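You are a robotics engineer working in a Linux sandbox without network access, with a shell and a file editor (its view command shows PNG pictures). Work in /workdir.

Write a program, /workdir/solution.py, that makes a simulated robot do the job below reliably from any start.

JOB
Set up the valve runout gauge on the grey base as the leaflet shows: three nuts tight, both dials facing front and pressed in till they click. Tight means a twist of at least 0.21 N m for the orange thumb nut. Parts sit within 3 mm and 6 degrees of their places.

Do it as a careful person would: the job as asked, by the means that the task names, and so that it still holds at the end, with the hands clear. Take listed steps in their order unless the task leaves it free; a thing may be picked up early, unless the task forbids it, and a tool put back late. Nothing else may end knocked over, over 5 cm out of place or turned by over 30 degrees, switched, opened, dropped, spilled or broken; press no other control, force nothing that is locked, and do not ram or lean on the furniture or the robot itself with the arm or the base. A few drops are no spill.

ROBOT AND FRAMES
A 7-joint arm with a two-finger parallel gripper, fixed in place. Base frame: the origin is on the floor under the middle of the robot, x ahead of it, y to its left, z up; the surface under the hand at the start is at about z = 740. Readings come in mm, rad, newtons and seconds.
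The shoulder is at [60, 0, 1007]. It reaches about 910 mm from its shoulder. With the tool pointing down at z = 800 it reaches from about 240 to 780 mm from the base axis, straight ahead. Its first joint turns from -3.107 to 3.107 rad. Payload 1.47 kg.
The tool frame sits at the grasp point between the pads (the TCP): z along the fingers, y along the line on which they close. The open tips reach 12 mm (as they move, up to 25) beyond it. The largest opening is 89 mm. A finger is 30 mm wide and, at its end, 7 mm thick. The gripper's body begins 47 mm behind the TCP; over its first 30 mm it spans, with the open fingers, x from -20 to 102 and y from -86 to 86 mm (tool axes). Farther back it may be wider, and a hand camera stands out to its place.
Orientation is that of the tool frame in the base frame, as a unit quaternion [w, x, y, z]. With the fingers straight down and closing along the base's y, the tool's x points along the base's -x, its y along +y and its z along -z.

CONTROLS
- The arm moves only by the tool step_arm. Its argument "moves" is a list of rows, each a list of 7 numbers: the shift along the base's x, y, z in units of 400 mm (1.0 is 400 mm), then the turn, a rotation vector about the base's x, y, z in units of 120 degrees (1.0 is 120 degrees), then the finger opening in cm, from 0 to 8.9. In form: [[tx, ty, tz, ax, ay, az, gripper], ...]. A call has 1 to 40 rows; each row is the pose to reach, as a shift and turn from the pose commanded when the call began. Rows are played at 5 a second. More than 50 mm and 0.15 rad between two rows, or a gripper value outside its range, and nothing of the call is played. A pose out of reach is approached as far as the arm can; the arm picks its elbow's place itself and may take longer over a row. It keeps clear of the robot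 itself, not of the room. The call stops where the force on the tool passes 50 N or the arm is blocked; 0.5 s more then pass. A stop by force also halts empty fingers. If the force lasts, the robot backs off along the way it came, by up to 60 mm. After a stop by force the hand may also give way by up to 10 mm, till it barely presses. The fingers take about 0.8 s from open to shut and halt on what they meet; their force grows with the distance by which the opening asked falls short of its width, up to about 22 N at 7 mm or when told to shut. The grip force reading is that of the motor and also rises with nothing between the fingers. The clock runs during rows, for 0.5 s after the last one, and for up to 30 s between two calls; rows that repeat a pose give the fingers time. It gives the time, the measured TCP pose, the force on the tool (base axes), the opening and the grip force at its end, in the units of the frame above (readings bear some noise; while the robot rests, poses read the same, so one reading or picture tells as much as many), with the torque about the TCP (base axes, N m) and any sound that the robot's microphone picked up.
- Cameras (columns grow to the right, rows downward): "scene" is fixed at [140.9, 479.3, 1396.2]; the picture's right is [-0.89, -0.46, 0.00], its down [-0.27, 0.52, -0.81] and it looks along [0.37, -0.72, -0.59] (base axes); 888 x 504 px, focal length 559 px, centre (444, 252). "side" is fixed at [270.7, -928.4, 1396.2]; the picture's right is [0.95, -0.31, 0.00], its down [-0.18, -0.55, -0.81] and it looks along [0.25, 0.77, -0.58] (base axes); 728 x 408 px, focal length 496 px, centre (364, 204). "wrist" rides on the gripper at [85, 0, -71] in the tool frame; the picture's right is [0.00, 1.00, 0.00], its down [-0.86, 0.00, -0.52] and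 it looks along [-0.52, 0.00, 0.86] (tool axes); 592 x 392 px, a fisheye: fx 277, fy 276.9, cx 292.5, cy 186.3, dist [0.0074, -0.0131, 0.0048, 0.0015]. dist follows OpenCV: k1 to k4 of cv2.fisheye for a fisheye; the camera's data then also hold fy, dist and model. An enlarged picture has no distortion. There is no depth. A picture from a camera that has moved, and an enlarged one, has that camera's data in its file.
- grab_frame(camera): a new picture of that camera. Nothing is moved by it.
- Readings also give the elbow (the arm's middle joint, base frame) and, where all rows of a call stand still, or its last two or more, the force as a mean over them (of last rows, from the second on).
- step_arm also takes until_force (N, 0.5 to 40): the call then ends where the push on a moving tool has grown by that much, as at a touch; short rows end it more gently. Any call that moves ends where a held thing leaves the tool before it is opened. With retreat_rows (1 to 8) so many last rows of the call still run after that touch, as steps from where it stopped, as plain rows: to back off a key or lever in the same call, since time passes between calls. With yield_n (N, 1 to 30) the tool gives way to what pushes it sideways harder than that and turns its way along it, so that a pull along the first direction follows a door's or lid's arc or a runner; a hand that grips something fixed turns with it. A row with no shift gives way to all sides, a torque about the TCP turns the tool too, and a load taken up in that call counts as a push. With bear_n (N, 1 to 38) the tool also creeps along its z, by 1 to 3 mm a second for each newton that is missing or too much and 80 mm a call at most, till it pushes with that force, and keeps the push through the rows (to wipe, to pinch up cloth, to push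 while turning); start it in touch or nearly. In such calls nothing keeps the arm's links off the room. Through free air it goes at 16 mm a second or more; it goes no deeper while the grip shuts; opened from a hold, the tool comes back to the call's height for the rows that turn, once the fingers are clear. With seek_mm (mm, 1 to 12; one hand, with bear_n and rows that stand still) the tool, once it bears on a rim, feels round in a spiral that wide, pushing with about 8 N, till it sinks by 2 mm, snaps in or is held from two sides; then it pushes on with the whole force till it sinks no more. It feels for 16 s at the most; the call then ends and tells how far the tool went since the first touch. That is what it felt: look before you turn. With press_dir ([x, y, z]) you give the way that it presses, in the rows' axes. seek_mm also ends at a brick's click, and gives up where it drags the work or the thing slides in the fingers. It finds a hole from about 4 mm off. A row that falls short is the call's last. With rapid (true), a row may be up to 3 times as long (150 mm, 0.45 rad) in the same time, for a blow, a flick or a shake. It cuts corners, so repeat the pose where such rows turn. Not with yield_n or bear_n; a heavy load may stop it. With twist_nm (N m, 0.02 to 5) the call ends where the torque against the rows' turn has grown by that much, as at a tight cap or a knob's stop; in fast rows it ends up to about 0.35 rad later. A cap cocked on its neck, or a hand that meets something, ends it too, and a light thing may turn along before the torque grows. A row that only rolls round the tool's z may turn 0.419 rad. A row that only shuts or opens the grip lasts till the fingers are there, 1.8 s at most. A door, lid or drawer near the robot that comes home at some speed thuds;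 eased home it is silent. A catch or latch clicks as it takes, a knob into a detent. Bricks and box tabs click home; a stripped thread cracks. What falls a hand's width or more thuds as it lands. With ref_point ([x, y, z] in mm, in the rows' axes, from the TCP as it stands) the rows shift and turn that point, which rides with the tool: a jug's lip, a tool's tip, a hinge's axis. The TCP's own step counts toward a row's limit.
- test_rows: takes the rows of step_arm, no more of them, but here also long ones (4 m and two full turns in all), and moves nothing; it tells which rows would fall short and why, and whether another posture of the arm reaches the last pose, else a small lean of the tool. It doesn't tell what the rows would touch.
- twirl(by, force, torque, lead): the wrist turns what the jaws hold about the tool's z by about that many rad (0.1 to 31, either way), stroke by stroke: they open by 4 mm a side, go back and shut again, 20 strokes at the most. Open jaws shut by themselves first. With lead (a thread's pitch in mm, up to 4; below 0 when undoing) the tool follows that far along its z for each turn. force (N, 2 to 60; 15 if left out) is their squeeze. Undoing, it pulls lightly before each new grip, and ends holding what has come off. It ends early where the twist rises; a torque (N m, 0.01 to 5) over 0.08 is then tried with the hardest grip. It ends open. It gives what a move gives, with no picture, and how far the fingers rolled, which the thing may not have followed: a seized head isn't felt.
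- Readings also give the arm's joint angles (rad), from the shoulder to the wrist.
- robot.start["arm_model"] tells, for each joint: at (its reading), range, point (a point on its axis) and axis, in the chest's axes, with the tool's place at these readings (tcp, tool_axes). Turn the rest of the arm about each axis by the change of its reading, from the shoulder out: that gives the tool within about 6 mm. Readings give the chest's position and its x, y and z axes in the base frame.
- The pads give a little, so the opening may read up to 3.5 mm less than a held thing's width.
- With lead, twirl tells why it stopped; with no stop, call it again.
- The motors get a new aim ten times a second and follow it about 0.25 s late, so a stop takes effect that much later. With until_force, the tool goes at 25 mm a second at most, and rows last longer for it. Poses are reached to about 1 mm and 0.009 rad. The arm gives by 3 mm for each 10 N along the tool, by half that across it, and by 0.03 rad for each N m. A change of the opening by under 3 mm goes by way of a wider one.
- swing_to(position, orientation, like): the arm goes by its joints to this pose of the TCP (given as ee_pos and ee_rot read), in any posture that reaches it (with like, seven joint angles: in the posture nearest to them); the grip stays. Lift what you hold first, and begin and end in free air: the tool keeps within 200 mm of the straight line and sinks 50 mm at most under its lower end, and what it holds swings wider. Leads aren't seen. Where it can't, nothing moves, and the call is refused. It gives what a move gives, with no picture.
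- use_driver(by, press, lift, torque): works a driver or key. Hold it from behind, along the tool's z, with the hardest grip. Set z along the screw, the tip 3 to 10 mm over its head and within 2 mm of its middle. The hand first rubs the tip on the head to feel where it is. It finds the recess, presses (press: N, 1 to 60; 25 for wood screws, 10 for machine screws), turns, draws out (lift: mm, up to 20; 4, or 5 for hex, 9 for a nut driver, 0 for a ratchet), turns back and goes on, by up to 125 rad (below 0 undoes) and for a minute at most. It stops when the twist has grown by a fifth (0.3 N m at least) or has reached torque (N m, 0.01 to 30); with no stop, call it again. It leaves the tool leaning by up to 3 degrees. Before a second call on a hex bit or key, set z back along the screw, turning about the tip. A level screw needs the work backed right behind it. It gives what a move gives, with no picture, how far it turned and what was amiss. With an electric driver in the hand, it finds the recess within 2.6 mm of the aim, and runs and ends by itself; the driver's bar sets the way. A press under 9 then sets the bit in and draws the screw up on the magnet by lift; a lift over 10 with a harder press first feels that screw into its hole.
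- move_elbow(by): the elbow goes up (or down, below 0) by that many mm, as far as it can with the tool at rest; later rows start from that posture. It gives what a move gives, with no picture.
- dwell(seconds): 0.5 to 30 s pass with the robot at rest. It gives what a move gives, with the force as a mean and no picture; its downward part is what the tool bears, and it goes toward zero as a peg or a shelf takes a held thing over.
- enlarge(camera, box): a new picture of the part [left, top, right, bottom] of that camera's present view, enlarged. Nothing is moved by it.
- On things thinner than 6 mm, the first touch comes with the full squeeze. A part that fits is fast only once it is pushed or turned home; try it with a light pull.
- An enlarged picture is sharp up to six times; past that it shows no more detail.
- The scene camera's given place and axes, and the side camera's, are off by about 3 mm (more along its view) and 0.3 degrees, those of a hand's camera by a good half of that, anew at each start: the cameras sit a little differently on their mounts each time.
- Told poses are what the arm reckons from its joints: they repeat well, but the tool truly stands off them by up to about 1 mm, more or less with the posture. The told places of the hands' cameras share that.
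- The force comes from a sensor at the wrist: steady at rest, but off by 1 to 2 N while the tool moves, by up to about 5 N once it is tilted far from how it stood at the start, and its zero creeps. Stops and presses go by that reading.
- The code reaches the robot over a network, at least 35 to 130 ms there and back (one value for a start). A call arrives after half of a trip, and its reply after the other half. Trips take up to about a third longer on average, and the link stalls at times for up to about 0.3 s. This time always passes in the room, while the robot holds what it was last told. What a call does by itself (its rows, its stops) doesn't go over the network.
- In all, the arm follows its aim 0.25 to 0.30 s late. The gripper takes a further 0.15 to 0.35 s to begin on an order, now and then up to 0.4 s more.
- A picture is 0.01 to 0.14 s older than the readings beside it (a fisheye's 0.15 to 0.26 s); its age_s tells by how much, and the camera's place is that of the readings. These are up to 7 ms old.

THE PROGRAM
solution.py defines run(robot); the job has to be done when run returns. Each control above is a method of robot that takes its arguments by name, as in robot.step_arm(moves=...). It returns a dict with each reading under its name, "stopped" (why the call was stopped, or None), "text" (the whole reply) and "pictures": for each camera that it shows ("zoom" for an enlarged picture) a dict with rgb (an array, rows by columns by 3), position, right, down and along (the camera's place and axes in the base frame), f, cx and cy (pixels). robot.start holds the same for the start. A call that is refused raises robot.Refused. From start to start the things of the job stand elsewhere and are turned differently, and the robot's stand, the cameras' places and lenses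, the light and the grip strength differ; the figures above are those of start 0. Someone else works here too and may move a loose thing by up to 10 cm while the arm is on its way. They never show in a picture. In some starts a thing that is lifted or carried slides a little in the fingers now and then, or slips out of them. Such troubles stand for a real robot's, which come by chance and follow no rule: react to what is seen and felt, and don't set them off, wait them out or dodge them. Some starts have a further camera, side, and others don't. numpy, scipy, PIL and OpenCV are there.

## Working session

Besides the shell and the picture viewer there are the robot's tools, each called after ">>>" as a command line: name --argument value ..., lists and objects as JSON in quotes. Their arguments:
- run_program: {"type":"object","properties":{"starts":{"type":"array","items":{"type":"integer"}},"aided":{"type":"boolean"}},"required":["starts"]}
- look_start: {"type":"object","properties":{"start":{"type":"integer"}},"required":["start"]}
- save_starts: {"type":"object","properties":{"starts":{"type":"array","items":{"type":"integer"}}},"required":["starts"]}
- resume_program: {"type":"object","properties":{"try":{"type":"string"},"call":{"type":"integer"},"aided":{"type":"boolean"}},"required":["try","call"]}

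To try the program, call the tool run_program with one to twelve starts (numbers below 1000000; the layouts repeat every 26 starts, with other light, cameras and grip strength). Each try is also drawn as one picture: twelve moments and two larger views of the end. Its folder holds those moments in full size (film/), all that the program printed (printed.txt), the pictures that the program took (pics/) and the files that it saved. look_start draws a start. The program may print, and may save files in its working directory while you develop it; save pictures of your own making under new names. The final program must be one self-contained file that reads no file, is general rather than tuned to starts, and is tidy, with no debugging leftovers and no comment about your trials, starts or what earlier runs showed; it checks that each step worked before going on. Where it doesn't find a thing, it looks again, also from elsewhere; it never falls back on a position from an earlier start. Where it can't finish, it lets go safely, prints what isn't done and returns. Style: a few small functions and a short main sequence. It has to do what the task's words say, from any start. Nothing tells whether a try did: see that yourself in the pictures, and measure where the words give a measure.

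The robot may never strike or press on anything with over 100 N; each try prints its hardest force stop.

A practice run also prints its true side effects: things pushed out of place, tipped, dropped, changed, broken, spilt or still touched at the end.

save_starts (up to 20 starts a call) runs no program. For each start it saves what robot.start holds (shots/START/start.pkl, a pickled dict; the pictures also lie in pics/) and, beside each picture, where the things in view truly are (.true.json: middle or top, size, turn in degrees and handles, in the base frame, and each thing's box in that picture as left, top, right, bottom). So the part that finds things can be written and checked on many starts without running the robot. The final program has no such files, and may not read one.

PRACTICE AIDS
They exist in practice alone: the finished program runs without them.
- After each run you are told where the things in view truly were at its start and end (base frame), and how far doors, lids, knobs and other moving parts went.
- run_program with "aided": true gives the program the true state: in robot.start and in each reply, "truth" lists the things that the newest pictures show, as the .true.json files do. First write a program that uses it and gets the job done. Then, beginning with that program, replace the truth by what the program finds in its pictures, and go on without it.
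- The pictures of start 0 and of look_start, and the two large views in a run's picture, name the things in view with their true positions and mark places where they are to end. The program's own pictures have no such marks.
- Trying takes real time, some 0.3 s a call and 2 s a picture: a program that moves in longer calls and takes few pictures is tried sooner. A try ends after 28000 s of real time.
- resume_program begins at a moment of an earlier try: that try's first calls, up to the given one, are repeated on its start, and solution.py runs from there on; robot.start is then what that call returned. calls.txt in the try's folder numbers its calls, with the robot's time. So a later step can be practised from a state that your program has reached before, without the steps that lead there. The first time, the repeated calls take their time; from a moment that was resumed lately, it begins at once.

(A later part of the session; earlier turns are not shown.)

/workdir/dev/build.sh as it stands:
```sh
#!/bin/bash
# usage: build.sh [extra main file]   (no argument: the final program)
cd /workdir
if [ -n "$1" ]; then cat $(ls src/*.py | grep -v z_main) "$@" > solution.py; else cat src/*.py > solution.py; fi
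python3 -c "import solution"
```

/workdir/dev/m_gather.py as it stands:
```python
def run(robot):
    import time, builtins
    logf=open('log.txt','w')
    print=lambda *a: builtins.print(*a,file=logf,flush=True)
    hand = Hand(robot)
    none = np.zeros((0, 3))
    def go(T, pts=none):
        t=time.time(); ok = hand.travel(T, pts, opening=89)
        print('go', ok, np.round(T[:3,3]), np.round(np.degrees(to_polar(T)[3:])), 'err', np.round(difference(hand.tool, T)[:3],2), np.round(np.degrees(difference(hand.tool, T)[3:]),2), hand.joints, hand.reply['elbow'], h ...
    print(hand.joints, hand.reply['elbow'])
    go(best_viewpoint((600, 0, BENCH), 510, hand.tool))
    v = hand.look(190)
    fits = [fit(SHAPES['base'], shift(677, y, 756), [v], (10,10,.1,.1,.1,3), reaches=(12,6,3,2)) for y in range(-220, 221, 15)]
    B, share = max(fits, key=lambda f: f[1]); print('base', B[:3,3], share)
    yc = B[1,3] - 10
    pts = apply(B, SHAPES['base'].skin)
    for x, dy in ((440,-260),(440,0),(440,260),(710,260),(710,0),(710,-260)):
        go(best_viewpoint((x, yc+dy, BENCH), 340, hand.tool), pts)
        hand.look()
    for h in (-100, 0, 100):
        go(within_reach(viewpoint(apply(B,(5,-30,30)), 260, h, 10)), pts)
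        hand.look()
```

>>> run_program --starts '[0,4,7,12]'

```text
start 0: the program ran to its end; ended at 37 s after 20 calls; force stops 0; side effects: none; picture: runs/008_start0/film.png
truly, at the start (base frame, mm): blue vee block middle [526.0, -251.0, 755.0], turned 14.0 degrees; blue vee block middle [597.0, 39.0, 755.0], turned -56.0 degrees; red end stop middle [450.0, 134.0, 759.0], turned 141.0 degrees; master valve middle [735.0, -9.0, 765.0], turned -97.0 degrees; yellow roller arm middle [503.0, -162.0, 751.0], turned -33.0 degrees; tall black spacer middle [828.0, -417.0, 773.0], turned 65.0 degrees; green dial arm middle [403.0, -201.0, 747.0], turned -47.0 degrees; short brass spacer middle [578.0, -369.0, 766.0], turned 35.0 degrees; green dial arm middle [660.0, 3.0, 747.0], turned -173.0 degrees; dial indicator middle [573.0, -311.0, 749.0], turned -142.0 degrees; dial indicator middle [419.0, -304.0, 749.0], turned -66.0 degrees; orange thumb nut middle [737.0, -376.0, 748.0], turned -145.0 degrees; orange thumb nut middle [619.0, -441.0, 748.0], turned 99.0 degrees; orange thumb nut middle [631.0, -538.0, 748.0], turned 80.0 degrees
truly, at the end (base frame, mm): blue vee block middle [526.0, -251.0, 755.0], turned 14.0 degrees; blue vee block middle [597.0, 39.0, 755.0], turned -56.0 degrees; red end stop middle [450.0, 134.0, 759.0], turned 141.0 degrees; master valve middle [735.0, -9.0, 765.0], turned -97.0 degrees; yellow roller arm middle [503.0, -162.0, 751.0], turned -33.0 degrees; tall black spacer middle [828.0, -417.0, 773.0], turned 65.0 degrees; green dial arm middle [403.0, -201.0, 747.0], turned -47.0 degrees; short brass spacer middle [578.0, -369.0, 766.0], turned 35.0 degrees; green dial arm middle [660.0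, 3.0, 747.0], turned -173.0 degrees; dial indicator middle [573.0, -311.0, 749.0], turned -142.0 degrees; dial indicator middle [419.0, -304.0, 749.0], turned -66.0 degrees; orange thumb nut middle [737.0, -376.0, 748.0], turned -145.0 degrees; orange thumb nut middle [619.0, -441.0, 748.0], turned 99.0 degrees; orange thumb nut middle [631.0, -538.0, 748.0], turned 80.0 degrees; leaflet middle [886.0, -145.0, 873.0], turned -90.0 degrees; valve rest middle [735.0, -6.0, 753.0], turned -97.0 degrees

start 4: the program ran to its end; ended at 37 s after 20 calls; force stops 0; side effects: none; picture: runs/008_start4/film.png
truly, at the start (base frame, mm): blue vee block middle [506.0, 23.0, 755.0], turned -106.0 degrees; blue vee block middle [367.0, 34.0, 755.0], turned 72.0 degrees; red end stop middle [452.0, -55.0, 759.0], turned 93.0 degrees; master valve middle [851.0, 175.0, 751.0], turned 14.0 degrees; yellow roller arm middle [603.0, 119.0, 751.0], turned 10.0 degrees; tall black spacer middle [451.0, 18.0, 773.0], turned -60.0 degrees; green dial arm middle [524.0, -185.0, 747.0], turned -89.0 degrees; short brass spacer middle [611.0, 28.0, 766.0], turned -38.0 degrees; green dial arm middle [508.0, 169.0, 747.0], turned -51.0 degrees; dial indicator middle [539.0, -84.0, 749.0], turned 53.0 degrees; dial indicator middle [419.0, -143.0, 749.0], turned -146.0 degrees; orange thumb nut middle [722.0, -253.0, 748.0], turned -66.0 degrees; orange thumb nut middle [655.0, -321.0, 748.0], turned -24.0 degrees; orange thumb nut middle [728.0, -354.0, 748.0], turned 90.0 degrees; dial holder middle [498.0, -325.0, 763.0], turned -90.0 degrees
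truly, at the end (base frame, mm): blue vee block middle [506.0, 23.0, 755.0], turned -106.0 degrees; blue vee block middle [367.0, 34.0, 755.0], turned 72.0 degrees; red end stop middle [452.0, -55.0, 759.0], turned 93.0 degrees; master valve middle [851.0, 175.0, 751.0], turned 14.0 degrees; yellow roller arm middle [603.0, 119.0, 751.0], turned 10.0 degrees; tall black spacer middle [451.0, 18.0, 773.0], turned -60.0 degrees; green dial arm middle [524.0, -185.0, 747.0], turned -89.0 degrees; short brass spacer middle [611.0, 28.0, 766.0], turned -38.0 degrees; green dial arm middle [508.0, 169.0, 747.0], turned -51.0 degrees; dial indicator middle [539.0, -84.0, 749.0], turned 53.0 degrees; dial indicator middle [419.0, -143.0, 749.0], turned -146.0 degrees; orange thumb nut middle [722.0, -253.0, 748.0], turned -66.0 degrees; orange thumb nut middle [655.0, -321.0, 748.0], turned -24.0 degrees; orange thumb nut middle [728.0, -354.0, 748.0], turned 90.0 degrees; leaflet middle [875.0, -150.0, 873.0], turned -91.0 degrees; valve rest middle [703.0, 90.0, 753.0], turned -90.0 degrees

start 7: the program ran to its end; ended at 39 s after 20 calls; force stops 0; side effects: none; picture: runs/008_start7/film.png
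truly, at the start (base frame, mm): blue vee block middle [689.0, 201.0, 755.0], turned -7.0 degrees; blue vee block middle [569.0, -169.0, 755.0], turned 31.0 degrees; red end stop middle [363.0, -132.0, 759.0], turned 5.0 degrees; master valve middle [721.0, 92.0, 765.0], turned -76.0 degrees; yellow roller arm middle [545.0, -60.0, 751.0], turned -33.0 degrees; tall black spacer middle [732.0, -310.0, 773.0], turned -6.0 degrees; green dial arm middle [629.0, 68.0, 747.0], turned -20.0 degrees; short brass spacer middle [608.0, -398.0, 766.0], turned -74.0 degrees; green dial arm middle [537.0, 140.0, 747.0], turned 157.0 degrees; dial indicator middle [432.0, -376.0, 749.0], turned -11.0 degrees; dial indicator middle [561.0, -222.0, 756.0], turned 18.0 degrees; orange thumb nut middle [649.0, -246.0, 748.0], turned 99.0 degrees; orange thumb nut middle [681.0, -330.0, 748.0], turned 123.0 degrees; orange thumb nut middle [656.0, -411.0, 748.0], turned 173.0 degrees; green stem seal middle [473.0, 285.0, 746.0], turned 90.0 degrees; spring retainer middle [528.0, 282.0, 745.0], turned 90.0 degrees
truly, at the end (base frame, mm): blue vee block middle [689.0, 201.0, 755.0], turned -7.0 degrees; blue vee block middle [569.0, -169.0, 755.0], turned 31.0 degrees; red end stop middle [363.0, -132.0, 759.0], turned 5.0 degrees; master valve middle [721.0, 92.0, 765.0], turned -76.0 degrees; yellow roller arm middle [545.0, -60.0, 751.0], turned -33.0 degrees; tall black spacer middle [732.0, -310.0, 773.0], turned -6.0 degrees; green dial arm middle [629.0, 68.0, 747.0], turned -20.0 degrees; short brass spacer middle [608.0, -398.0, 766.0], turned -74.0 degrees; green dial arm middle [537.0, 140.0, 747.0], turned 157.0 degrees; dial indicator middle [432.0, -376.0,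 749.0], turned -11.0 degrees; dial indicator middle [561.0, -222.0, 756.0], turned 18.0 degrees; orange thumb nut middle [649.0, -246.0, 748.0], turned 99.0 degrees; orange thumb nut middle [681.0, -330.0, 748.0], turned 123.0 degrees; orange thumb nut middle [656.0, -411.0, 748.0], turned 173.0 degrees; leaflet middle [881.0, -105.0, 873.0], turned -92.0 degrees; valve rest middle [721.0, 95.0, 753.0], turned -76.0 degrees

start 12: the program ran to its end; ended at 38 s after 20 calls; force stops 0; side effects: none; picture: runs/008_start12/film.png
truly, at the start (base frame, mm): blue vee block middle [492.0, -71.0, 755.0], turned 26.0 degrees; blue vee block middle [840.0, 254.0, 755.0], turned -31.0 degrees; red end stop middle [465.0, 257.0, 759.0], turned -134.0 degrees; master valve middle [655.0, 224.0, 765.0], turned -114.0 degrees; yellow roller arm middle [527.0, 160.0, 751.0], turned 59.0 degrees; tall black spacer middle [619.0, -343.0, 773.0], turned 159.0 degrees; green dial arm middle [477.0, 32.0, 747.0], turned 160.0 degrees; short brass spacer middle [408.0, 4.0, 766.0], turned 130.0 degrees; green dial arm middle [549.0, 42.0, 747.0], turned 155.0 degrees; dial indicator middle [568.0, -99.0, 749.0], turned 145.0 degrees; dial indicator middle [592.0, -57.0, 761.0], turned -82.0 degrees; orange thumb nut middle [748.0, -162.0, 748.0], turned -130.0 degrees; orange thumb nut middle [644.0, -157.0, 748.0], turned 75.0 degrees; orange thumb nut middle [598.0, -274.0, 748.0], turned 32.0 degrees
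truly, at the end (base frame, mm): blue vee block middle [492.0, -71.0, 755.0], turned 26.0 degrees; blue vee block middle [840.0, 254.0, 755.0], turned -31.0 degrees; red end stop middle [465.0, 257.0, 759.0], turned -134.0 degrees; master valve middle [655.0, 224.0, 765.0], turned -114.0 degrees; yellow roller arm middle [527.0, 160.0, 751.0], turned 59.0 degrees; tall black spacer middle [619.0, -343.0, 773.0], turned 159.0 degrees; green dial arm middle [477.0, 32.0, 747.0], turned 160.0 degrees; short brass spacer middle [408.0, 4.0, 766.0], turned 130.0 degrees; green dial arm middle [549.0, 42.0, 747.0], turned 155.0 degrees; dial indicator middle [568.0, -99.0, 749.0], turned 145.0 degrees; dial indicator middle [592.0, -57.0, 761.0], turned -82.0 degrees; orange thumb nut middle [748.0, -162.0, 748.0], turned -130.0 degrees; orange thumb nut middle [644.0, -157.0, 748.0], turned 75.0 degrees; orange thumb nut middle [598.0, -274.0, 748.0], turned 32.0 degrees; leaflet middle [888.0, -66.0, 873.0], turned -91.0 degrees; valve rest middle [656.0, 227.0, 753.0], turned -114.0 degrees
```

```bash
cd /workdir; ls runs/008_start0 runs/008_start0/pics; cat runs/008_start0/log.txt runs/008_start7/log.txt; grep base runs/008*/log.txt
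```

```text
runs/008_start0:
calls.txt
film
film.png
log.txt
pics
printed.txt
solution.py

runs/008_start0/pics:
000_scene.json
000_scene.png
000_side.json
000_side.png
000_wrist.json
000_wrist.png
002_zoom.json
002_zoom.png
005_zoom.json
005_zoom.png
007_zoom.json
007_zoom.png
010_zoom.json
010_zoom.png
012_zoom.json
012_zoom.png
015_zoom.json
015_zoom.png
017_zoom.json
017_zoom.png
020_zoom.json
020_zoom.png
022_zoom.json
022_zoom.png
025_zoom.json
025_zoom.png
[-0.606 -0.503  0.269  2.098  0.127  1.532  2.768] [-12.0, 67.0, 1288.0]
go True [ 600.   35. 1145.] [-31.   2.  94.] err [-0.3   0.4   0.44] [-0.26 -0.08  0.02] [-0.105  0.419  0.625  1.11  -0.756  1.894  1.909] [221.2, 14.1, 1256.8] 4.2 3.6
base [ 676.52434938 -175.47198686  755.9940401 ] 0.9835532636451801
go True [ 471. -428.  975.] [-30.   7. 104.] err [-0.22  0.02  0.04] [ 0.04 -0.13 -0.05] [-0.841  0.637  0.365  1.201 -0.672  1.639  2.164] [216.0, -147.1, 1213.0] 10.8 5.6
go True [ 458. -155.  975.] [-31.   5.  99.] err [-0.55 -0.24  0.14] [ 0.05 -0.17  0.02] [-0.667 -0.007  0.552  2.063 -0.503  1.344  2.159] [110.1, -4.9, 1300.2] 13.9 2.9
go True [440. 110. 975.] [-30.   9. 106.] err [-0.3   0.37  0.14] [-0.1   0.08 -0.02] [-0.422 -0.091  0.942  2.11  -0.401  1.382  2.217] [81.0, 37.0, 1302.3] 16.9 2.9
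go True [692. 105. 975.] [-29. -11.  69.] err [-0.15  0.56 -0.36] [-0.14  0.12  0.01] [-0.208  0.634  0.796  1.4   -1.007  1.382  1.789] [266.9, -4.9, 1221.1] 19.9 2.6
go True [ 710. -150.  975.] [-30.  -7.  77.] err [-0.3  -0.03  0.24] [ 0.08 -0.01  0.26] [-0.414  0.759  0.641  1.124 -0.965  1.496  1.806] [285.0, -65.0, 1190.0] 22.8 2.4
go True [ 692. -415.  975.] [-14. -28.  27.] err [-0.15 -0.24 -0.06] [ 0.01 -0.06  0.13] [-0.948  0.82   0.731  1.164 -0.976  0.984  0.965] [229.1, -175.1, 1178.0] 25.8 2.4
go True [ 678. -227.  944.] [-10.  -2.  80.] err [-0.32 -0.43 -0.37] [-0.01  0.04  0.23] [-0.703  0.792  0.714  1.127 -0.668  1.41   1.716] [263.1, -127.0, 1185.1] 28.9 2.7
go True [ 704. -205.  944.] [  3. -10. -18.] err [ 0.2  -0.01  0.43] [ 0.25  0.13 -0.21] [-0.96   0.888  1.073  1.255 -0.766  1.241  0.051] [237.0, -173.0, 1171.9] 33.0 3.6
go True [ 678. -184.  944.] [   9.    4. -117.] err [ 0.08  0.21 -0.07] [ 0.11 -0.05  0.01] [-0.885  1.089  1.283  0.972 -0.841  1.648 -1.703] [268.0, -173.9, 1130.0] 37.2 3.1
[ 1.168 -0.684 -0.66   2.187 -0.396  1.531 -2.498] [29.9, -152.9, 1260.0]
go True [ 600.  -35. 1145.] [ 31.   2. -94.] err [ 0.3  -0.1   0.14] [ 0.02 -0.04  0.16] [ 0.34   0.567 -1.115  1.075  1.011  2.037 -2.005] [243.0, 15.0, 1242.1] 4.4 4.4
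base [678.46417301 -76.63973906 755.99636345] 0.9933212407093971
go True [ 422. -378.  975.] [  30.    9. -106.] err [-0.05 -0.14  0.24] [-0.09 -0.27  0.08] [-0.155  0.705 -1.244  1.531  1.004  1.826 -2.485] [253.0, -80.0, 1219.1] 10.4 5.1
go True [ 440. -122.  975.] [  30.   10. -108.] err [-0.3  -0.26  0.04] [ 0.02 -0.31 -0.09] [ 0.942  0.482 -1.728  2.037  0.801  1.688 -2.594] [176.9, 73.0, 1271.0] 13.3 2.9
go True [458. 142. 975.] [  31.    6. -100.] err [-0.45 -0.04 -0.06] [-0.2   0.08 -0.11] [ 1.511  0.59  -1.7    2.     0.925  1.728 -2.522] [121.0, 154.1, 1254.1] 16.2 3.1
go True [710. 138. 975.] [ 30.  -6. -78.] err [ 0.3  -0.06  0.44] [-0.26  0.08  0.02] [ 0.586  0.963 -1.162  1.087  1.36   1.735 -1.899] [296.9, 99.9, 1157.2] 19.1 2.6
go True [ 692. -118.  975.] [ 29. -10. -71.] err [-0.05 -0.54  0.04] [0.02 0.05 0.06] [ 0.382  0.909 -1.288  1.347  1.379  1.665 -1.883] [302.0, 43.1, 1175.0] 22.1 2.6
go True [ 679. -364.  975.] [ 27. -15. -60.] err [ 0.02 -0.11  0.04] [-0.07  0.12  0.06] [-0.173  1.051 -1.204  0.984  1.484  1.595 -1.578] [311.1, -93.9, 1135.8] 25.0 2.5
go True [ 680. -129.  944.] [-10.  -0.  88.] err [ 0.02 -0.17 -0.28] [-0.03 -0.13  0.15] [ 0.586  1.264 -1.653  1.222  1.154  1.663  1.052] [320.9, 109.9, 1100.0] 30.5 4.9
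go True [ 706. -107.  944.] [  2. -10.  -9.] err [-0.16 -0.35  0.12] [ 0.01  0.02 -0.11] [ 0.637  1.115 -1.503  1.365  1.227  1.47  -0.721] [304.0, 115.0, 1132.9] 34.6 3.5
go True [680. -85. 944.] [  10.    3. -108.] err [-0.58 -0.43 -0.08] [ 0.12 -0.2  -0.16] [ 0.45   0.972 -1.244  1.178  1.026  1.663 -2.356] [308.0, 64.9, 1158.1] 38.7 3.4
runs/008_start0/log.txt:base [ 676.52434938 -175.47198686  755.9940401 ] 0.9835532636451801
runs/008_start12/log.txt:base [677.98096841  24.64975691 755.99737057] 0.9878832782219528
runs/008_start4/log.txt:base [678.34385183 -76.06776451 755.99587483] 0.979571726582743
runs/008_start7/log.txt:base [678.46417301 -76.63973906 755.99636345] 0.9933212407093971
```

```bash
cd /workdir
python3 -c "
import cv2,glob,numpy as np
f=sorted(glob.glob('runs/008_start12/pics/*zoom.png'))[:8]
ims=[cv2.resize(cv2.imread(x),(370,370),interpolation=cv2.INTER_AREA) for x in f]
cv2.imwrite('/tmp/s.png',np.vstack([np.hstack(ims[:4]),np.hstack(ims[4:])]))"
```

```text
(no output)
```

View /tmp/s.png

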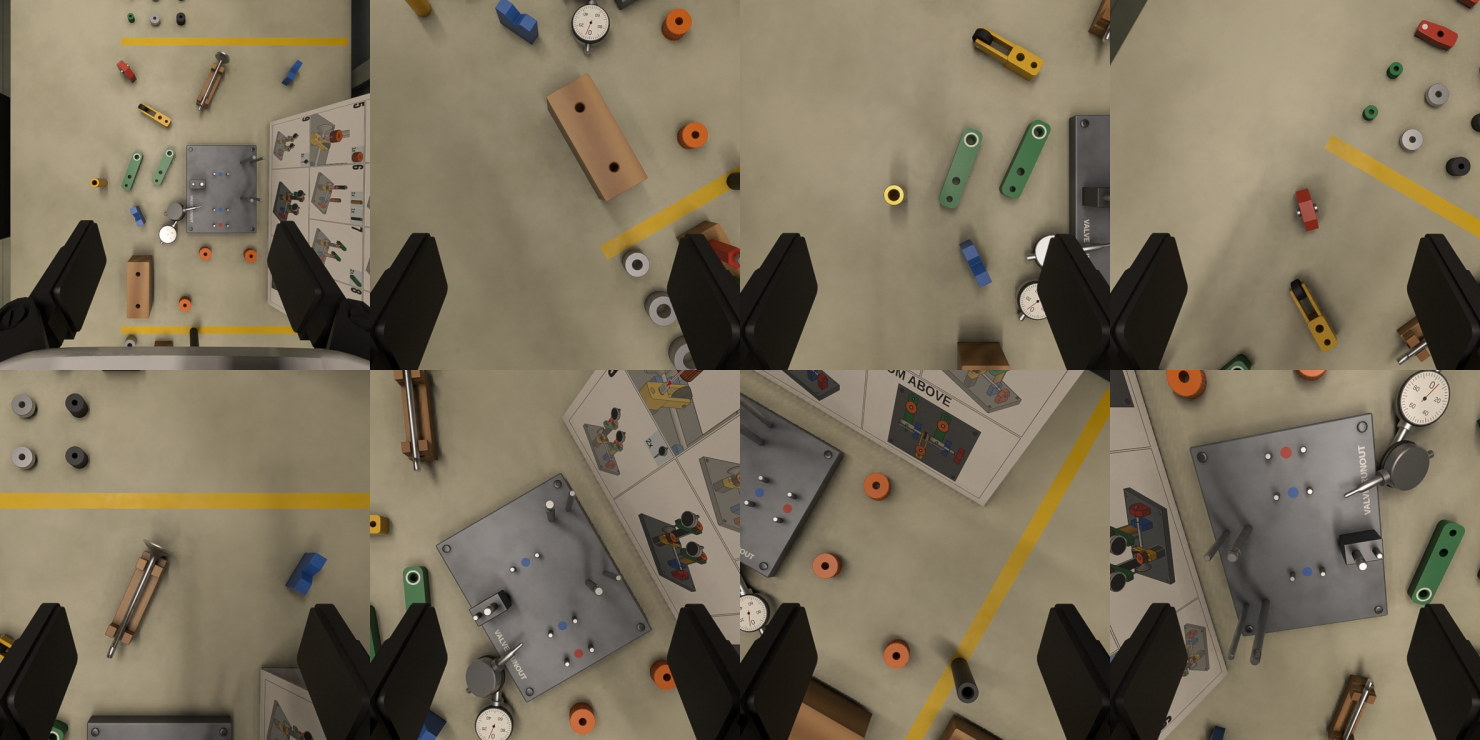

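```bash
cd /workdir && sed -i 's/for x, dy in ((440,-260),(440,0),(440,260),(710,260),(710,0),(710,-260)):/for x, dy in ((460,-250),(460,0),(460,250),(720,250),(720,0),(720,-250)):/; s/yc+dy, BENCH), 340/yc+dy, BENCH), 360/' dev/m_gather.py && dev/build.sh dev/m_gather.py
```

```text
(no output)
```

>>> run_program --starts '[1,2,3,5,6,8,9,10,11]'

```text
start 1: the program ran to its end; ended at 37 s after 20 calls; force stops 0; side effects: none; picture: runs/009_start1/film.png
truly, at the start (base frame, mm): blue vee block middle [565.0, 183.0, 755.0], turned 47.0 degrees; blue vee block middle [422.0, -60.0, 755.0], turned -80.0 degrees; red end stop middle [484.0, 155.0, 759.0], turned 66.0 degrees; master valve middle [653.0, 123.0, 765.0], turned -107.0 degrees; yellow roller arm middle [805.0, 208.0, 751.0], turned -152.0 degrees; tall black spacer middle [582.0, -380.0, 773.0], turned 173.0 degrees; green dial arm middle [509.0, 66.0, 747.0], turned 155.0 degrees; short brass spacer middle [540.0, -432.0, 766.0], turned -33.0 degrees; green dial arm middle [473.0, -189.0, 747.0], turned 66.0 degrees; dial indicator middle [767.0, -408.0, 749.0], turned 143.0 degrees; dial indicator middle [559.0, -44.0, 749.0], turned -179.0 degrees; orange thumb nut middle [555.0, -151.0, 748.0], turned -129.0 degrees; orange thumb nut middle [559.0, -227.0, 748.0], turned 59.0 degrees; orange thumb nut middle [667.0, -267.0, 748.0], turned 79.0 degrees; dial holder middle [498.0, -325.0, 763.0], turned -90.0 degrees; red plug gauge middle [548.0, -484.0, 784.0], turned 90.0 degrees
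truly, at the end (base frame, mm): blue vee block middle [565.0, 183.0, 755.0], turned 47.0 degrees; blue vee block middle [422.0, -60.0, 755.0], turned -80.0 degrees; red end stop middle [484.0, 155.0, 759.0], turned 66.0 degrees; master valve middle [653.0, 123.0, 765.0], turned -107.0 degrees; yellow roller arm middle [805.0, 208.0, 751.0], turned -152.0 degrees; tall black spacer middle [582.0, -380.0, 773.0], turned 173.0 degrees; green dial arm middle [509.0, 66.0, 747.0], turned 155.0 degrees; short brass spacer middle [540.0, -432.0, 766.0], turned -33.0 degrees; green dial arm middle [473.0, -189.0, 747.0], turned 66.0 degrees; dial indicator middle [767.0, -408.0, 749.0], turned 143.0 degrees; dial indicator middle [559.0, -44.0, 749.0], turned -179.0 degrees; orange thumb nut middle [555.0, -151.0, 748.0], turned -129.0 degrees; orange thumb nut middle [559.0, -227.0, 748.0], turned 59.0 degrees; orange thumb nut middle [667.0, -267.0, 748.0], turned 79.0 degrees; leaflet middle [891.0, -131.0, 873.0], turned -91.0 degrees; valve rest middle [654.0, 125.0, 753.0], turned -107.0 degrees

start 2: the program ran to its end; ended at 41 s after 20 calls; force stops 0; side effects: none; picture: runs/009_start2/film.png
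truly, at the start (base frame, mm): blue vee block middle [420.0, -168.0, 755.0], turned 57.0 degrees; blue vee block middle [529.0, -48.0, 755.0], turned -33.0 degrees; red end stop middle [552.0, 205.0, 759.0], turned -89.0 degrees; master valve middle [631.0, 151.0, 765.0], turned -101.0 degrees; yellow roller arm middle [666.0, 266.0, 751.0], turned 93.0 degrees; tall black spacer middle [804.0, -289.0, 773.0], turned 40.0 degrees; green dial arm middle [560.0, 65.0, 747.0], turned -17.0 degrees; short brass spacer middle [543.0, -110.0, 766.0], turned -141.0 degrees; green dial arm middle [706.0, 166.0, 747.0], turned 19.0 degrees; dial indicator middle [506.0, 73.0, 749.0], turned 108.0 degrees; dial indicator middle [618.0, -407.0, 749.0], turned 148.0 degrees; orange thumb nut middle [715.0, -187.0, 748.0], turned -10.0 degrees; orange thumb nut middle [577.0, -264.0, 748.0], turned 163.0 degrees; orange thumb nut middle [662.0, -310.0, 748.0], turned -174.0 degrees; dial holder middle [498.0, -275.0, 763.0], turned -90.0 degrees
truly, at the end (base frame, mm): blue vee block middle [420.0, -168.0, 755.0], turned 57.0 degrees; blue vee block middle [529.0, -48.0, 755.0], turned -33.0 degrees; red end stop middle [552.0, 205.0, 759.0], turned -89.0 degrees; master valve middle [631.0, 151.0, 765.0], turned -101.0 degrees; yellow roller arm middle [666.0, 266.0, 751.0], turned 93.0 degrees; tall black spacer middle [804.0, -289.0, 773.0], turned 40.0 degrees; green dial arm middle [560.0, 65.0, 747.0], turned -17.0 degrees; short brass spacer middle [543.0, -110.0, 766.0], turned -141.0 degrees; green dial arm middle [706.0, 166.0, 747.0], turned 19.0 degrees; dial indicator middle [506.0, 73.0, 749.0], turned 108.0 degrees; dial indicator middle [618.0, -407.0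, 749.0], turned 148.0 degrees; orange thumb nut middle [715.0, -187.0, 748.0], turned -10.0 degrees; orange thumb nut middle [577.0, -264.0, 748.0], turned 163.0 degrees; orange thumb nut middle [662.0, -310.0, 748.0], turned -174.0 degrees; leaflet middle [885.0, -40.0, 873.0], turned -92.0 degrees; valve rest middle [631.0, 154.0, 753.0], turned -101.0 degrees

start 3: the program ran to its end; ended at 38 s after 20 calls; force stops 0; side effects: none; picture: runs/009_start3/film.png
truly, at the start (base frame, mm): blue vee block middle [480.0, 4.0, 755.0], turned 73.0 degrees; blue vee block middle [562.0, -23.0, 755.0], turned -40.0 degrees; red end stop middle [492.0, 80.0, 759.0], turned -124.0 degrees; master valve middle [699.0, 245.0, 751.0], turned 118.0 degrees; yellow roller arm middle [342.0, 106.0, 751.0], turned 174.0 degrees; tall black spacer middle [547.0, -318.0, 773.0], turned -74.0 degrees; green dial arm middle [520.0, -260.0, 747.0], turned -80.0 degrees; short brass spacer middle [561.0, -373.0, 766.0], turned -124.0 degrees; green dial arm middle [416.0, -86.0, 747.0], turned 71.0 degrees; dial indicator middle [430.0, -250.0, 749.0], turned 50.0 degrees; dial indicator middle [563.0, -117.0, 749.0], turned 38.0 degrees; orange thumb nut middle [738.0, -251.0, 748.0], turned 119.0 degrees; orange thumb nut middle [628.0, -370.0, 748.0], turned -86.0 degrees; orange thumb nut middle [729.0, -387.0, 748.0], turned 96.0 degrees; green stem seal middle [473.0, 285.0, 746.0], turned 90.0 degrees; spring retainer middle [528.0, 282.0, 745.0], turned 90.0 degrees
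truly, at the end (base frame, mm): blue vee block middle [480.0, 4.0, 755.0], turned 73.0 degrees; blue vee block middle [562.0, -23.0, 755.0], turned -40.0 degrees; red end stop middle [492.0, 80.0, 759.0], turned -124.0 degrees; master valve middle [699.0, 245.0, 751.0], turned 118.0 degrees; yellow roller arm middle [342.0, 106.0, 751.0], turned 174.0 degrees; tall black spacer middle [547.0, -318.0, 773.0], turned -74.0 degrees; green dial arm middle [520.0, -260.0, 747.0], turned -80.0 degrees; short brass spacer middle [561.0, -373.0, 766.0], turned -124.0 degrees; green dial arm middle [416.0, -86.0, 747.0], turned 71.0 degrees; dial indicator middle [430.0, -250.0, 749.0], turned 50.0 degrees; dial indicator middle [563.0, -117.0, 749.0], turned 38.0 degrees; orange thumb nut middle [738.0, -251.0, 748.0], turned 119.0 degrees; orange thumb nut middle [628.0, -370.0, 748.0], turned -86.0 degrees; orange thumb nut middle [729.0, -387.0, 748.0], turned 96.0 degrees; leaflet middle [880.0, -178.0, 873.0], turned -89.0 degrees; valve rest middle [703.0, 90.0, 753.0], turned -90.0 degrees

start 5: the program ran to its end; ended at 38 s after 20 calls; force stops 0; side effects: none; picture: runs/009_start5/film.png
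truly, at the start (base frame, mm): blue vee block middle [446.0, 250.0, 755.0], turned 57.0 degrees; blue vee block middle [479.0, -90.0, 755.0], turned -127.0 degrees; red end stop middle [618.0, 110.0, 759.0], turned 178.0 degrees; master valve middle [757.0, 309.0, 751.0], turned 93.0 degrees; yellow roller arm middle [547.0, 239.0, 751.0], turned -31.0 degrees; tall black spacer middle [402.0, -15.0, 773.0], turned -61.0 degrees; green dial arm middle [533.0, -158.0, 747.0], turned -121.0 degrees; short brass spacer middle [523.0, 0.0, 766.0], turned 4.0 degrees; green dial arm middle [483.0, 88.0, 747.0], turned 71.0 degrees; dial indicator middle [579.0, -305.0, 749.0], turned 10.0 degrees; dial indicator middle [421.0, -122.0, 749.0], turned -176.0 degrees; orange thumb nut middle [726.0, -214.0, 748.0], turned 118.0 degrees; orange thumb nut middle [728.0, -309.0, 748.0], turned 67.0 degrees; orange thumb nut middle [643.0, -207.0, 748.0], turned 64.0 degrees; green stem seal middle [473.0, 335.0, 746.0], turned 90.0 degrees; green stem seal middle [473.0, 390.0, 746.0], turned 90.0 degrees
truly, at the end (base frame, mm): blue vee block middle [446.0, 250.0, 755.0], turned 57.0 degrees; blue vee block middle [479.0, -90.0, 755.0], turned -127.0 degrees; red end stop middle [618.0, 110.0, 759.0], turned 178.0 degrees; master valve middle [757.0, 309.0, 751.0], turned 93.0 degrees; yellow roller arm middle [547.0, 239.0, 751.0], turned -31.0 degrees; tall black spacer middle [402.0, -15.0, 773.0], turned -61.0 degrees; green dial arm middle [533.0, -158.0, 747.0], turned -121.0 degrees; short brass spacer middle [523.0, 0.0, 766.0], turned 4.0 degrees; green dial arm middle [483.0, 88.0, 747.0], turned 71.0 degrees; dial indicator middle [579.0, -305.0, 749.0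], turned 10.0 degrees; dial indicator middle [421.0, -122.0, 749.0], turned -176.0 degrees; orange thumb nut middle [726.0, -214.0, 748.0], turned 118.0 degrees; orange thumb nut middle [728.0, -309.0, 748.0], turned 67.0 degrees; orange thumb nut middle [643.0, -207.0, 748.0], turned 64.0 degrees; leaflet middle [875.0, -65.0, 873.0], turned -89.0 degrees; valve rest middle [703.0, 140.0, 753.0], turned -90.0 degrees

start 6: the program ran to its end; ended at 38 s after 20 calls; force stops 0; side effects: none; picture: runs/009_start6/film.png
truly, at the start (base frame, mm): blue vee block middle [447.0, 150.0, 755.0], turned 178.0 degrees; blue vee block middle [572.0, -53.0, 755.0], turned 154.0 degrees; red end stop middle [597.0, 122.0, 759.0], turned -110.0 degrees; master valve middle [680.0, 169.0, 765.0], turned -74.0 degrees; yellow roller arm middle [557.0, 247.0, 751.0], turned -33.0 degrees; tall black spacer middle [473.0, 19.0, 773.0], turned 47.0 degrees; green dial arm middle [524.0, 120.0, 747.0], turned -23.0 degrees; short brass spacer middle [416.0, -150.0, 766.0], turned -104.0 degrees; green dial arm middle [551.0, -161.0, 747.0], turned 52.0 degrees; dial indicator middle [399.0, -225.0, 749.0], turned 117.0 degrees; dial indicator middle [403.0, -285.0, 749.0], turned -117.0 degrees; orange thumb nut middle [672.0, -216.0, 748.0], turned -152.0 degrees; orange thumb nut middle [577.0, -228.0, 748.0], turned 178.0 degrees; orange thumb nut middle [586.0, -293.0, 748.0], turned 106.0 degrees; green stem seal middle [473.0, 335.0, 746.0], turned 90.0 degrees; spring retainer middle [528.0, 332.0, 745.0], turned 90.0 degrees
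truly, at the end (base frame, mm): blue vee block middle [447.0, 150.0, 755.0], turned 178.0 degrees; blue vee block middle [572.0, -53.0, 755.0], turned 154.0 degrees; red end stop middle [597.0, 122.0, 759.0], turned -110.0 degrees; master valve middle [680.0, 169.0, 765.0], turned -74.0 degrees; yellow roller arm middle [557.0, 247.0, 751.0], turned -33.0 degrees; tall black spacer middle [473.0, 19.0, 773.0], turned 47.0 degrees; green dial arm middle [524.0, 120.0, 747.0], turned -23.0 degrees; short brass spacer middle [416.0, -150.0, 766.0], turned -104.0 degrees; green dial arm middle [551.0, -161.0, 747.0], turned 52.0 degrees; dial indicator middle [399.0, -225.0, 749.0], turned 117.0 degrees; dial indicator middle [403.0, -285.0, 749.0], turned -117.0 degrees; orange thumb nut middle [672.0, -216.0, 748.0], turned -152.0 degrees; orange thumb nut middle [577.0, -228.0, 748.0], turned 178.0 degrees; orange thumb nut middle [586.0, -293.0, 748.0], turned 106.0 degrees; leaflet middle [882.0, -99.0, 873.0], turned -92.0 degrees; valve rest middle [679.0, 172.0, 753.0], turned -74.0 degrees

start 8: the program ran to its end; ended at 37 s after 20 calls; force stops 0; side effects: none; picture: runs/009_start8/film.png
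truly, at the start (base frame, mm): blue vee block middle [677.0, 340.0, 755.0], turned 59.0 degrees; blue vee block middle [643.0, 253.0, 755.0], turned 92.0 degrees; red end stop middle [800.0, 247.0, 759.0], turned -98.0 degrees; master valve middle [741.0, 198.0, 765.0], turned -90.0 degrees; yellow roller arm middle [481.0, 229.0, 751.0], turned 173.0 degrees; tall black spacer middle [538.0, -104.0, 773.0], turned 136.0 degrees; green dial arm middle [513.0, 56.0, 747.0], turned 101.0 degrees; short brass spacer middle [752.0, -188.0, 766.0], turned -73.0 degrees; green dial arm middle [468.0, -76.0, 747.0], turned -156.0 degrees; dial indicator middle [425.0, 53.0, 749.0], turned -6.0 degrees; dial indicator middle [416.0, -54.0, 754.0], turned 108.0 degrees; orange thumb nut middle [653.0, -157.0, 748.0], turned 98.0 degrees; orange thumb nut middle [691.0, -233.0, 748.0], turned 66.0 degrees; orange thumb nut middle [698.0, -345.0, 748.0], turned 103.0 degrees; green stem seal middle [473.0, 385.0, 746.0], turned 90.0 degrees; green stem seal middle [473.0, 440.0, 746.0], turned 90.0 degrees
truly, at the end (base frame, mm): blue vee block middle [677.0, 340.0, 755.0], turned 59.0 degrees; blue vee block middle [643.0, 253.0, 755.0], turned 92.0 degrees; red end stop middle [800.0, 247.0, 759.0], turned -98.0 degrees; master valve middle [741.0, 198.0, 765.0], turned -90.0 degrees; yellow roller arm middle [481.0, 229.0, 751.0], turned 173.0 degrees; tall black spacer middle [538.0, -104.0, 773.0], turned 136.0 degrees; green dial arm middle [513.0, 56.0, 747.0], turned 101.0 degrees; short brass spacer middle [752.0, -188.0, 766.0], turned -73.0 degrees; green dial arm middle [468.0, -76.0, 747.0], turned -156.0 degrees; dial indicator middle [425.0, 53.0,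 749.0], turned -6.0 degrees; dial indicator middle [416.0, -54.0, 754.0], turned 108.0 degrees; orange thumb nut middle [653.0, -157.0, 748.0], turned 98.0 degrees; orange thumb nut middle [691.0, -233.0, 748.0], turned 66.0 degrees; orange thumb nut middle [698.0, -345.0, 748.0], turned 103.0 degrees; leaflet middle [892.0, -10.0, 873.0], turned -90.0 degrees; valve rest middle [741.0, 201.0, 753.0], turned -90.0 degrees

start 9: the program ran to its end; ended at 38 s after 20 calls; force stops 0; side effects: none; picture: runs/009_start9/film.png
truly, at the start (base frame, mm): blue vee block middle [471.0, 294.0, 755.0], turned 79.0 degrees; blue vee block middle [554.0, -153.0, 755.0], turned 21.0 degrees; red end stop middle [397.0, 7.0, 759.0], turned 143.0 degrees; master valve middle [661.0, 127.0, 765.0], turned -74.0 degrees; yellow roller arm middle [564.0, 228.0, 751.0], turned 179.0 degrees; tall black spacer middle [630.0, -327.0, 773.0], turned -76.0 degrees; green dial arm middle [326.0, 123.0, 747.0], turned 157.0 degrees; short brass spacer middle [513.0, -12.0, 766.0], turned -106.0 degrees; green dial arm middle [550.0, 67.0, 747.0], turned 141.0 degrees; dial indicator middle [450.0, -87.0, 749.0], turned -94.0 degrees; dial indicator middle [424.0, -225.0, 749.0], turned 15.0 degrees; orange thumb nut middle [617.0, -223.0, 748.0], turned 109.0 degrees; orange thumb nut middle [672.0, -242.0, 748.0], turned 90.0 degrees; orange thumb nut middle [700.0, -290.0, 748.0], turned -90.0 degrees; green stem seal middle [473.0, 335.0, 746.0], turned 90.0 degrees; valve rest middle [660.0, 129.0, 753.0], turned -74.0 degrees
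truly, at the end (base frame, mm): blue vee block middle [471.0, 294.0, 755.0], turned 79.0 degrees; blue vee block middle [554.0, -153.0, 755.0], turned 21.0 degrees; red end stop middle [397.0, 7.0, 759.0], turned 143.0 degrees; master valve middle [661.0, 127.0, 765.0], turned -74.0 degrees; yellow roller arm middle [564.0, 228.0, 751.0], turned 179.0 degrees; tall black spacer middle [630.0, -327.0, 773.0], turned -76.0 degrees; green dial arm middle [326.0, 123.0, 747.0], turned 157.0 degrees; short brass spacer middle [513.0, -12.0, 766.0], turned -106.0 degrees; green dial arm middle [550.0, 67.0, 747.0], turned 141.0 degrees; dial indicator middle [450.0, -87.0, 749.0], turned -94.0 degrees; dial indicator middle [424.0, -225.0, 749.0], turned 15.0 degrees; orange thumb nut middle [617.0, -223.0, 748.0], turned 109.0 degrees; orange thumb nut middle [672.0, -242.0, 748.0], turned 90.0 degrees; orange thumb nut middle [700.0, -290.0, 748.0], turned -90.0 degrees; leaflet middle [884.0, -82.0, 873.0], turned -92.0 degrees; valve rest middle [660.0, 129.0, 753.0], turned -74.0 degrees

start 10: the program ran to its end; ended at 36 s after 20 calls; force stops 0; side effects: none; picture: runs/009_start10/film.png
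truly, at the start (base frame, mm): blue vee block middle [497.0, 242.0, 755.0], turned 122.0 degrees; blue vee block middle [783.0, 414.0, 755.0], turned -43.0 degrees; red end stop middle [378.0, 373.0, 759.0], turned 152.0 degrees; master valve middle [694.0, 307.0, 765.0], turned -61.0 degrees; yellow roller arm middle [606.0, 403.0, 751.0], turned 8.0 degrees; tall black spacer middle [737.0, -74.0, 773.0], turned -131.0 degrees; green dial arm middle [389.0, 150.0, 747.0], turned 128.0 degrees; short brass spacer middle [641.0, -160.0, 766.0], turned 50.0 degrees; green dial arm middle [388.0, 5.0, 747.0], turned -19.0 degrees; dial indicator middle [513.0, 145.0, 749.0], turned -9.0 degrees; dial indicator middle [764.0, -142.0, 749.0], turned -102.0 degrees; orange thumb nut middle [643.0, -67.0, 748.0], turned 67.0 degrees; orange thumb nut middle [563.0, -1.0, 748.0], turned 77.0 degrees; orange thumb nut middle [771.0, -213.0, 748.0], turned -8.0 degrees; dial holder middle [498.0, -125.0, 763.0], turned -90.0 degrees
truly, at the end (base frame, mm): blue vee block middle [497.0, 242.0, 755.0], turned 122.0 degrees; blue vee block middle [783.0, 414.0, 755.0], turned -43.0 degrees; red end stop middle [378.0, 373.0, 759.0], turned 152.0 degrees; master valve middle [694.0, 307.0, 765.0], turned -61.0 degrees; yellow roller arm middle [606.0, 403.0, 751.0], turned 8.0 degrees; tall black spacer middle [737.0, -74.0, 773.0], turned -131.0 degrees; green dial arm middle [389.0, 150.0, 747.0], turned 128.0 degrees; short brass spacer middle [641.0, -160.0, 766.0], turned 50.0 degrees; green dial arm middle [388.0, 5.0, 747.0], turned -19.0 degrees; dial indicator middle [513.0, 145.0, 749.0], turned -9.0 degrees; dial indicator middle [764.0, -142.0, 749.0],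 turned -102.0 degrees; orange thumb nut middle [643.0, -67.0, 748.0], turned 67.0 degrees; orange thumb nut middle [563.0, -1.0, 748.0], turned 77.0 degrees; orange thumb nut middle [771.0, -213.0, 748.0], turned -8.0 degrees; leaflet middle [892.0, 90.0, 873.0], turned -90.0 degrees; valve rest middle [693.0, 310.0, 753.0], turned -61.0 degrees

start 11: the program ran to its end; ended at 37 s after 20 calls; force stops 0; side effects: none; picture: runs/009_start11/film.png
truly, at the start (base frame, mm): blue vee block middle [627.0, 255.0, 755.0], turned 18.0 degrees; blue vee block middle [432.0, 91.0, 755.0], turned -40.0 degrees; red end stop middle [474.0, 395.0, 759.0], turned -73.0 degrees; master valve middle [687.0, 273.0, 765.0], turned -94.0 degrees; yellow roller arm middle [739.0, 285.0, 751.0], turned -175.0 degrees; tall black spacer middle [521.0, 171.0, 773.0], turned -159.0 degrees; green dial arm middle [495.0, 300.0, 747.0], turned 73.0 degrees; short brass spacer middle [561.0, -53.0, 766.0], turned 177.0 degrees; green dial arm middle [595.0, 436.0, 747.0], turned 92.0 degrees; dial indicator middle [848.0, -197.0, 749.0], turned -172.0 degrees; dial indicator middle [578.0, 185.0, 755.0], turned 69.0 degrees; orange thumb nut middle [708.0, -62.0, 748.0], turned -143.0 degrees; orange thumb nut middle [720.0, -147.0, 748.0], turned 70.0 degrees; orange thumb nut middle [790.0, -249.0, 748.0], turned -60.0 degrees; green stem seal middle [473.0, 485.0, 746.0], turned 90.0 degrees
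truly, at the end (base frame, mm): blue vee block middle [627.0, 255.0, 755.0], turned 18.0 degrees; blue vee block middle [432.0, 91.0, 755.0], turned -40.0 degrees; red end stop middle [474.0, 395.0, 759.0], turned -73.0 degrees; master valve middle [687.0, 273.0, 765.0], turned -94.0 degrees; yellow roller arm middle [739.0, 285.0, 751.0], turned -175.0 degrees; tall black spacer middle [521.0, 171.0, 773.0], turned -159.0 degrees; green dial arm middle [495.0, 300.0, 747.0], turned 73.0 degrees; short brass spacer middle [561.0, -53.0, 766.0], turned 177.0 degrees; green dial arm middle [595.0, 436.0, 747.0], turned 92.0 degrees; dial indicator middle [848.0, -197.0, 749.0], turned -172.0 degrees; dial indicator middle [578.0, 185.0, 755.0], turned 69.0 degrees; orange thumb nut middle [708.0, -62.0, 748.0], turned -143.0 degrees; orange thumb nut middle [720.0, -147.0, 748.0], turned 70.0 degrees; orange thumb nut middle [790.0, -249.0, 748.0], turned -60.0 degrees; leaflet middle [888.0, 99.0, 873.0], turned -89.0 degrees; valve rest middle [687.0, 276.0, 753.0], turned -94.0 degrees
```

```bash
cd /workdir; grep -h base runs/009*/log.txt; grep -c False runs/009*/log.txt
```

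```text
base [677.35217655 -76.66738963 756.0026313 ] 0.9885620802547478
base [676.0386643  120.68136149 755.99161191] 0.9677611049643674
base [678.67978533 121.85096262 755.98883381] 0.9630602238168152
base [676.41164143 -21.35069168 755.990575  ] 0.9820893323142579
base [680.08239164 -78.13651713 756.003553  ] 0.9857841904101998
base [679.49826907 -24.90792231 755.99416856] 0.9916828840164864
base [679.37099138 -28.74584146 755.99857413] 0.9885686184453776
base [680.83212524  22.47890594 755.99976484] 0.9802013964560273
base [677.20348189 -29.41073793 756.00010794] 0.9891823785915788
runs/009_start1/log.txt:0
runs/009_start10/log.txt:0
runs/009_start11/log.txt:0
runs/009_start2/log.txt:0
runs/009_start3/log.txt:0
runs/009_start5/log.txt:0
runs/009_start6/log.txt:0
runs/009_start8/log.txt:0
runs/009_start9/log.txt:0
```

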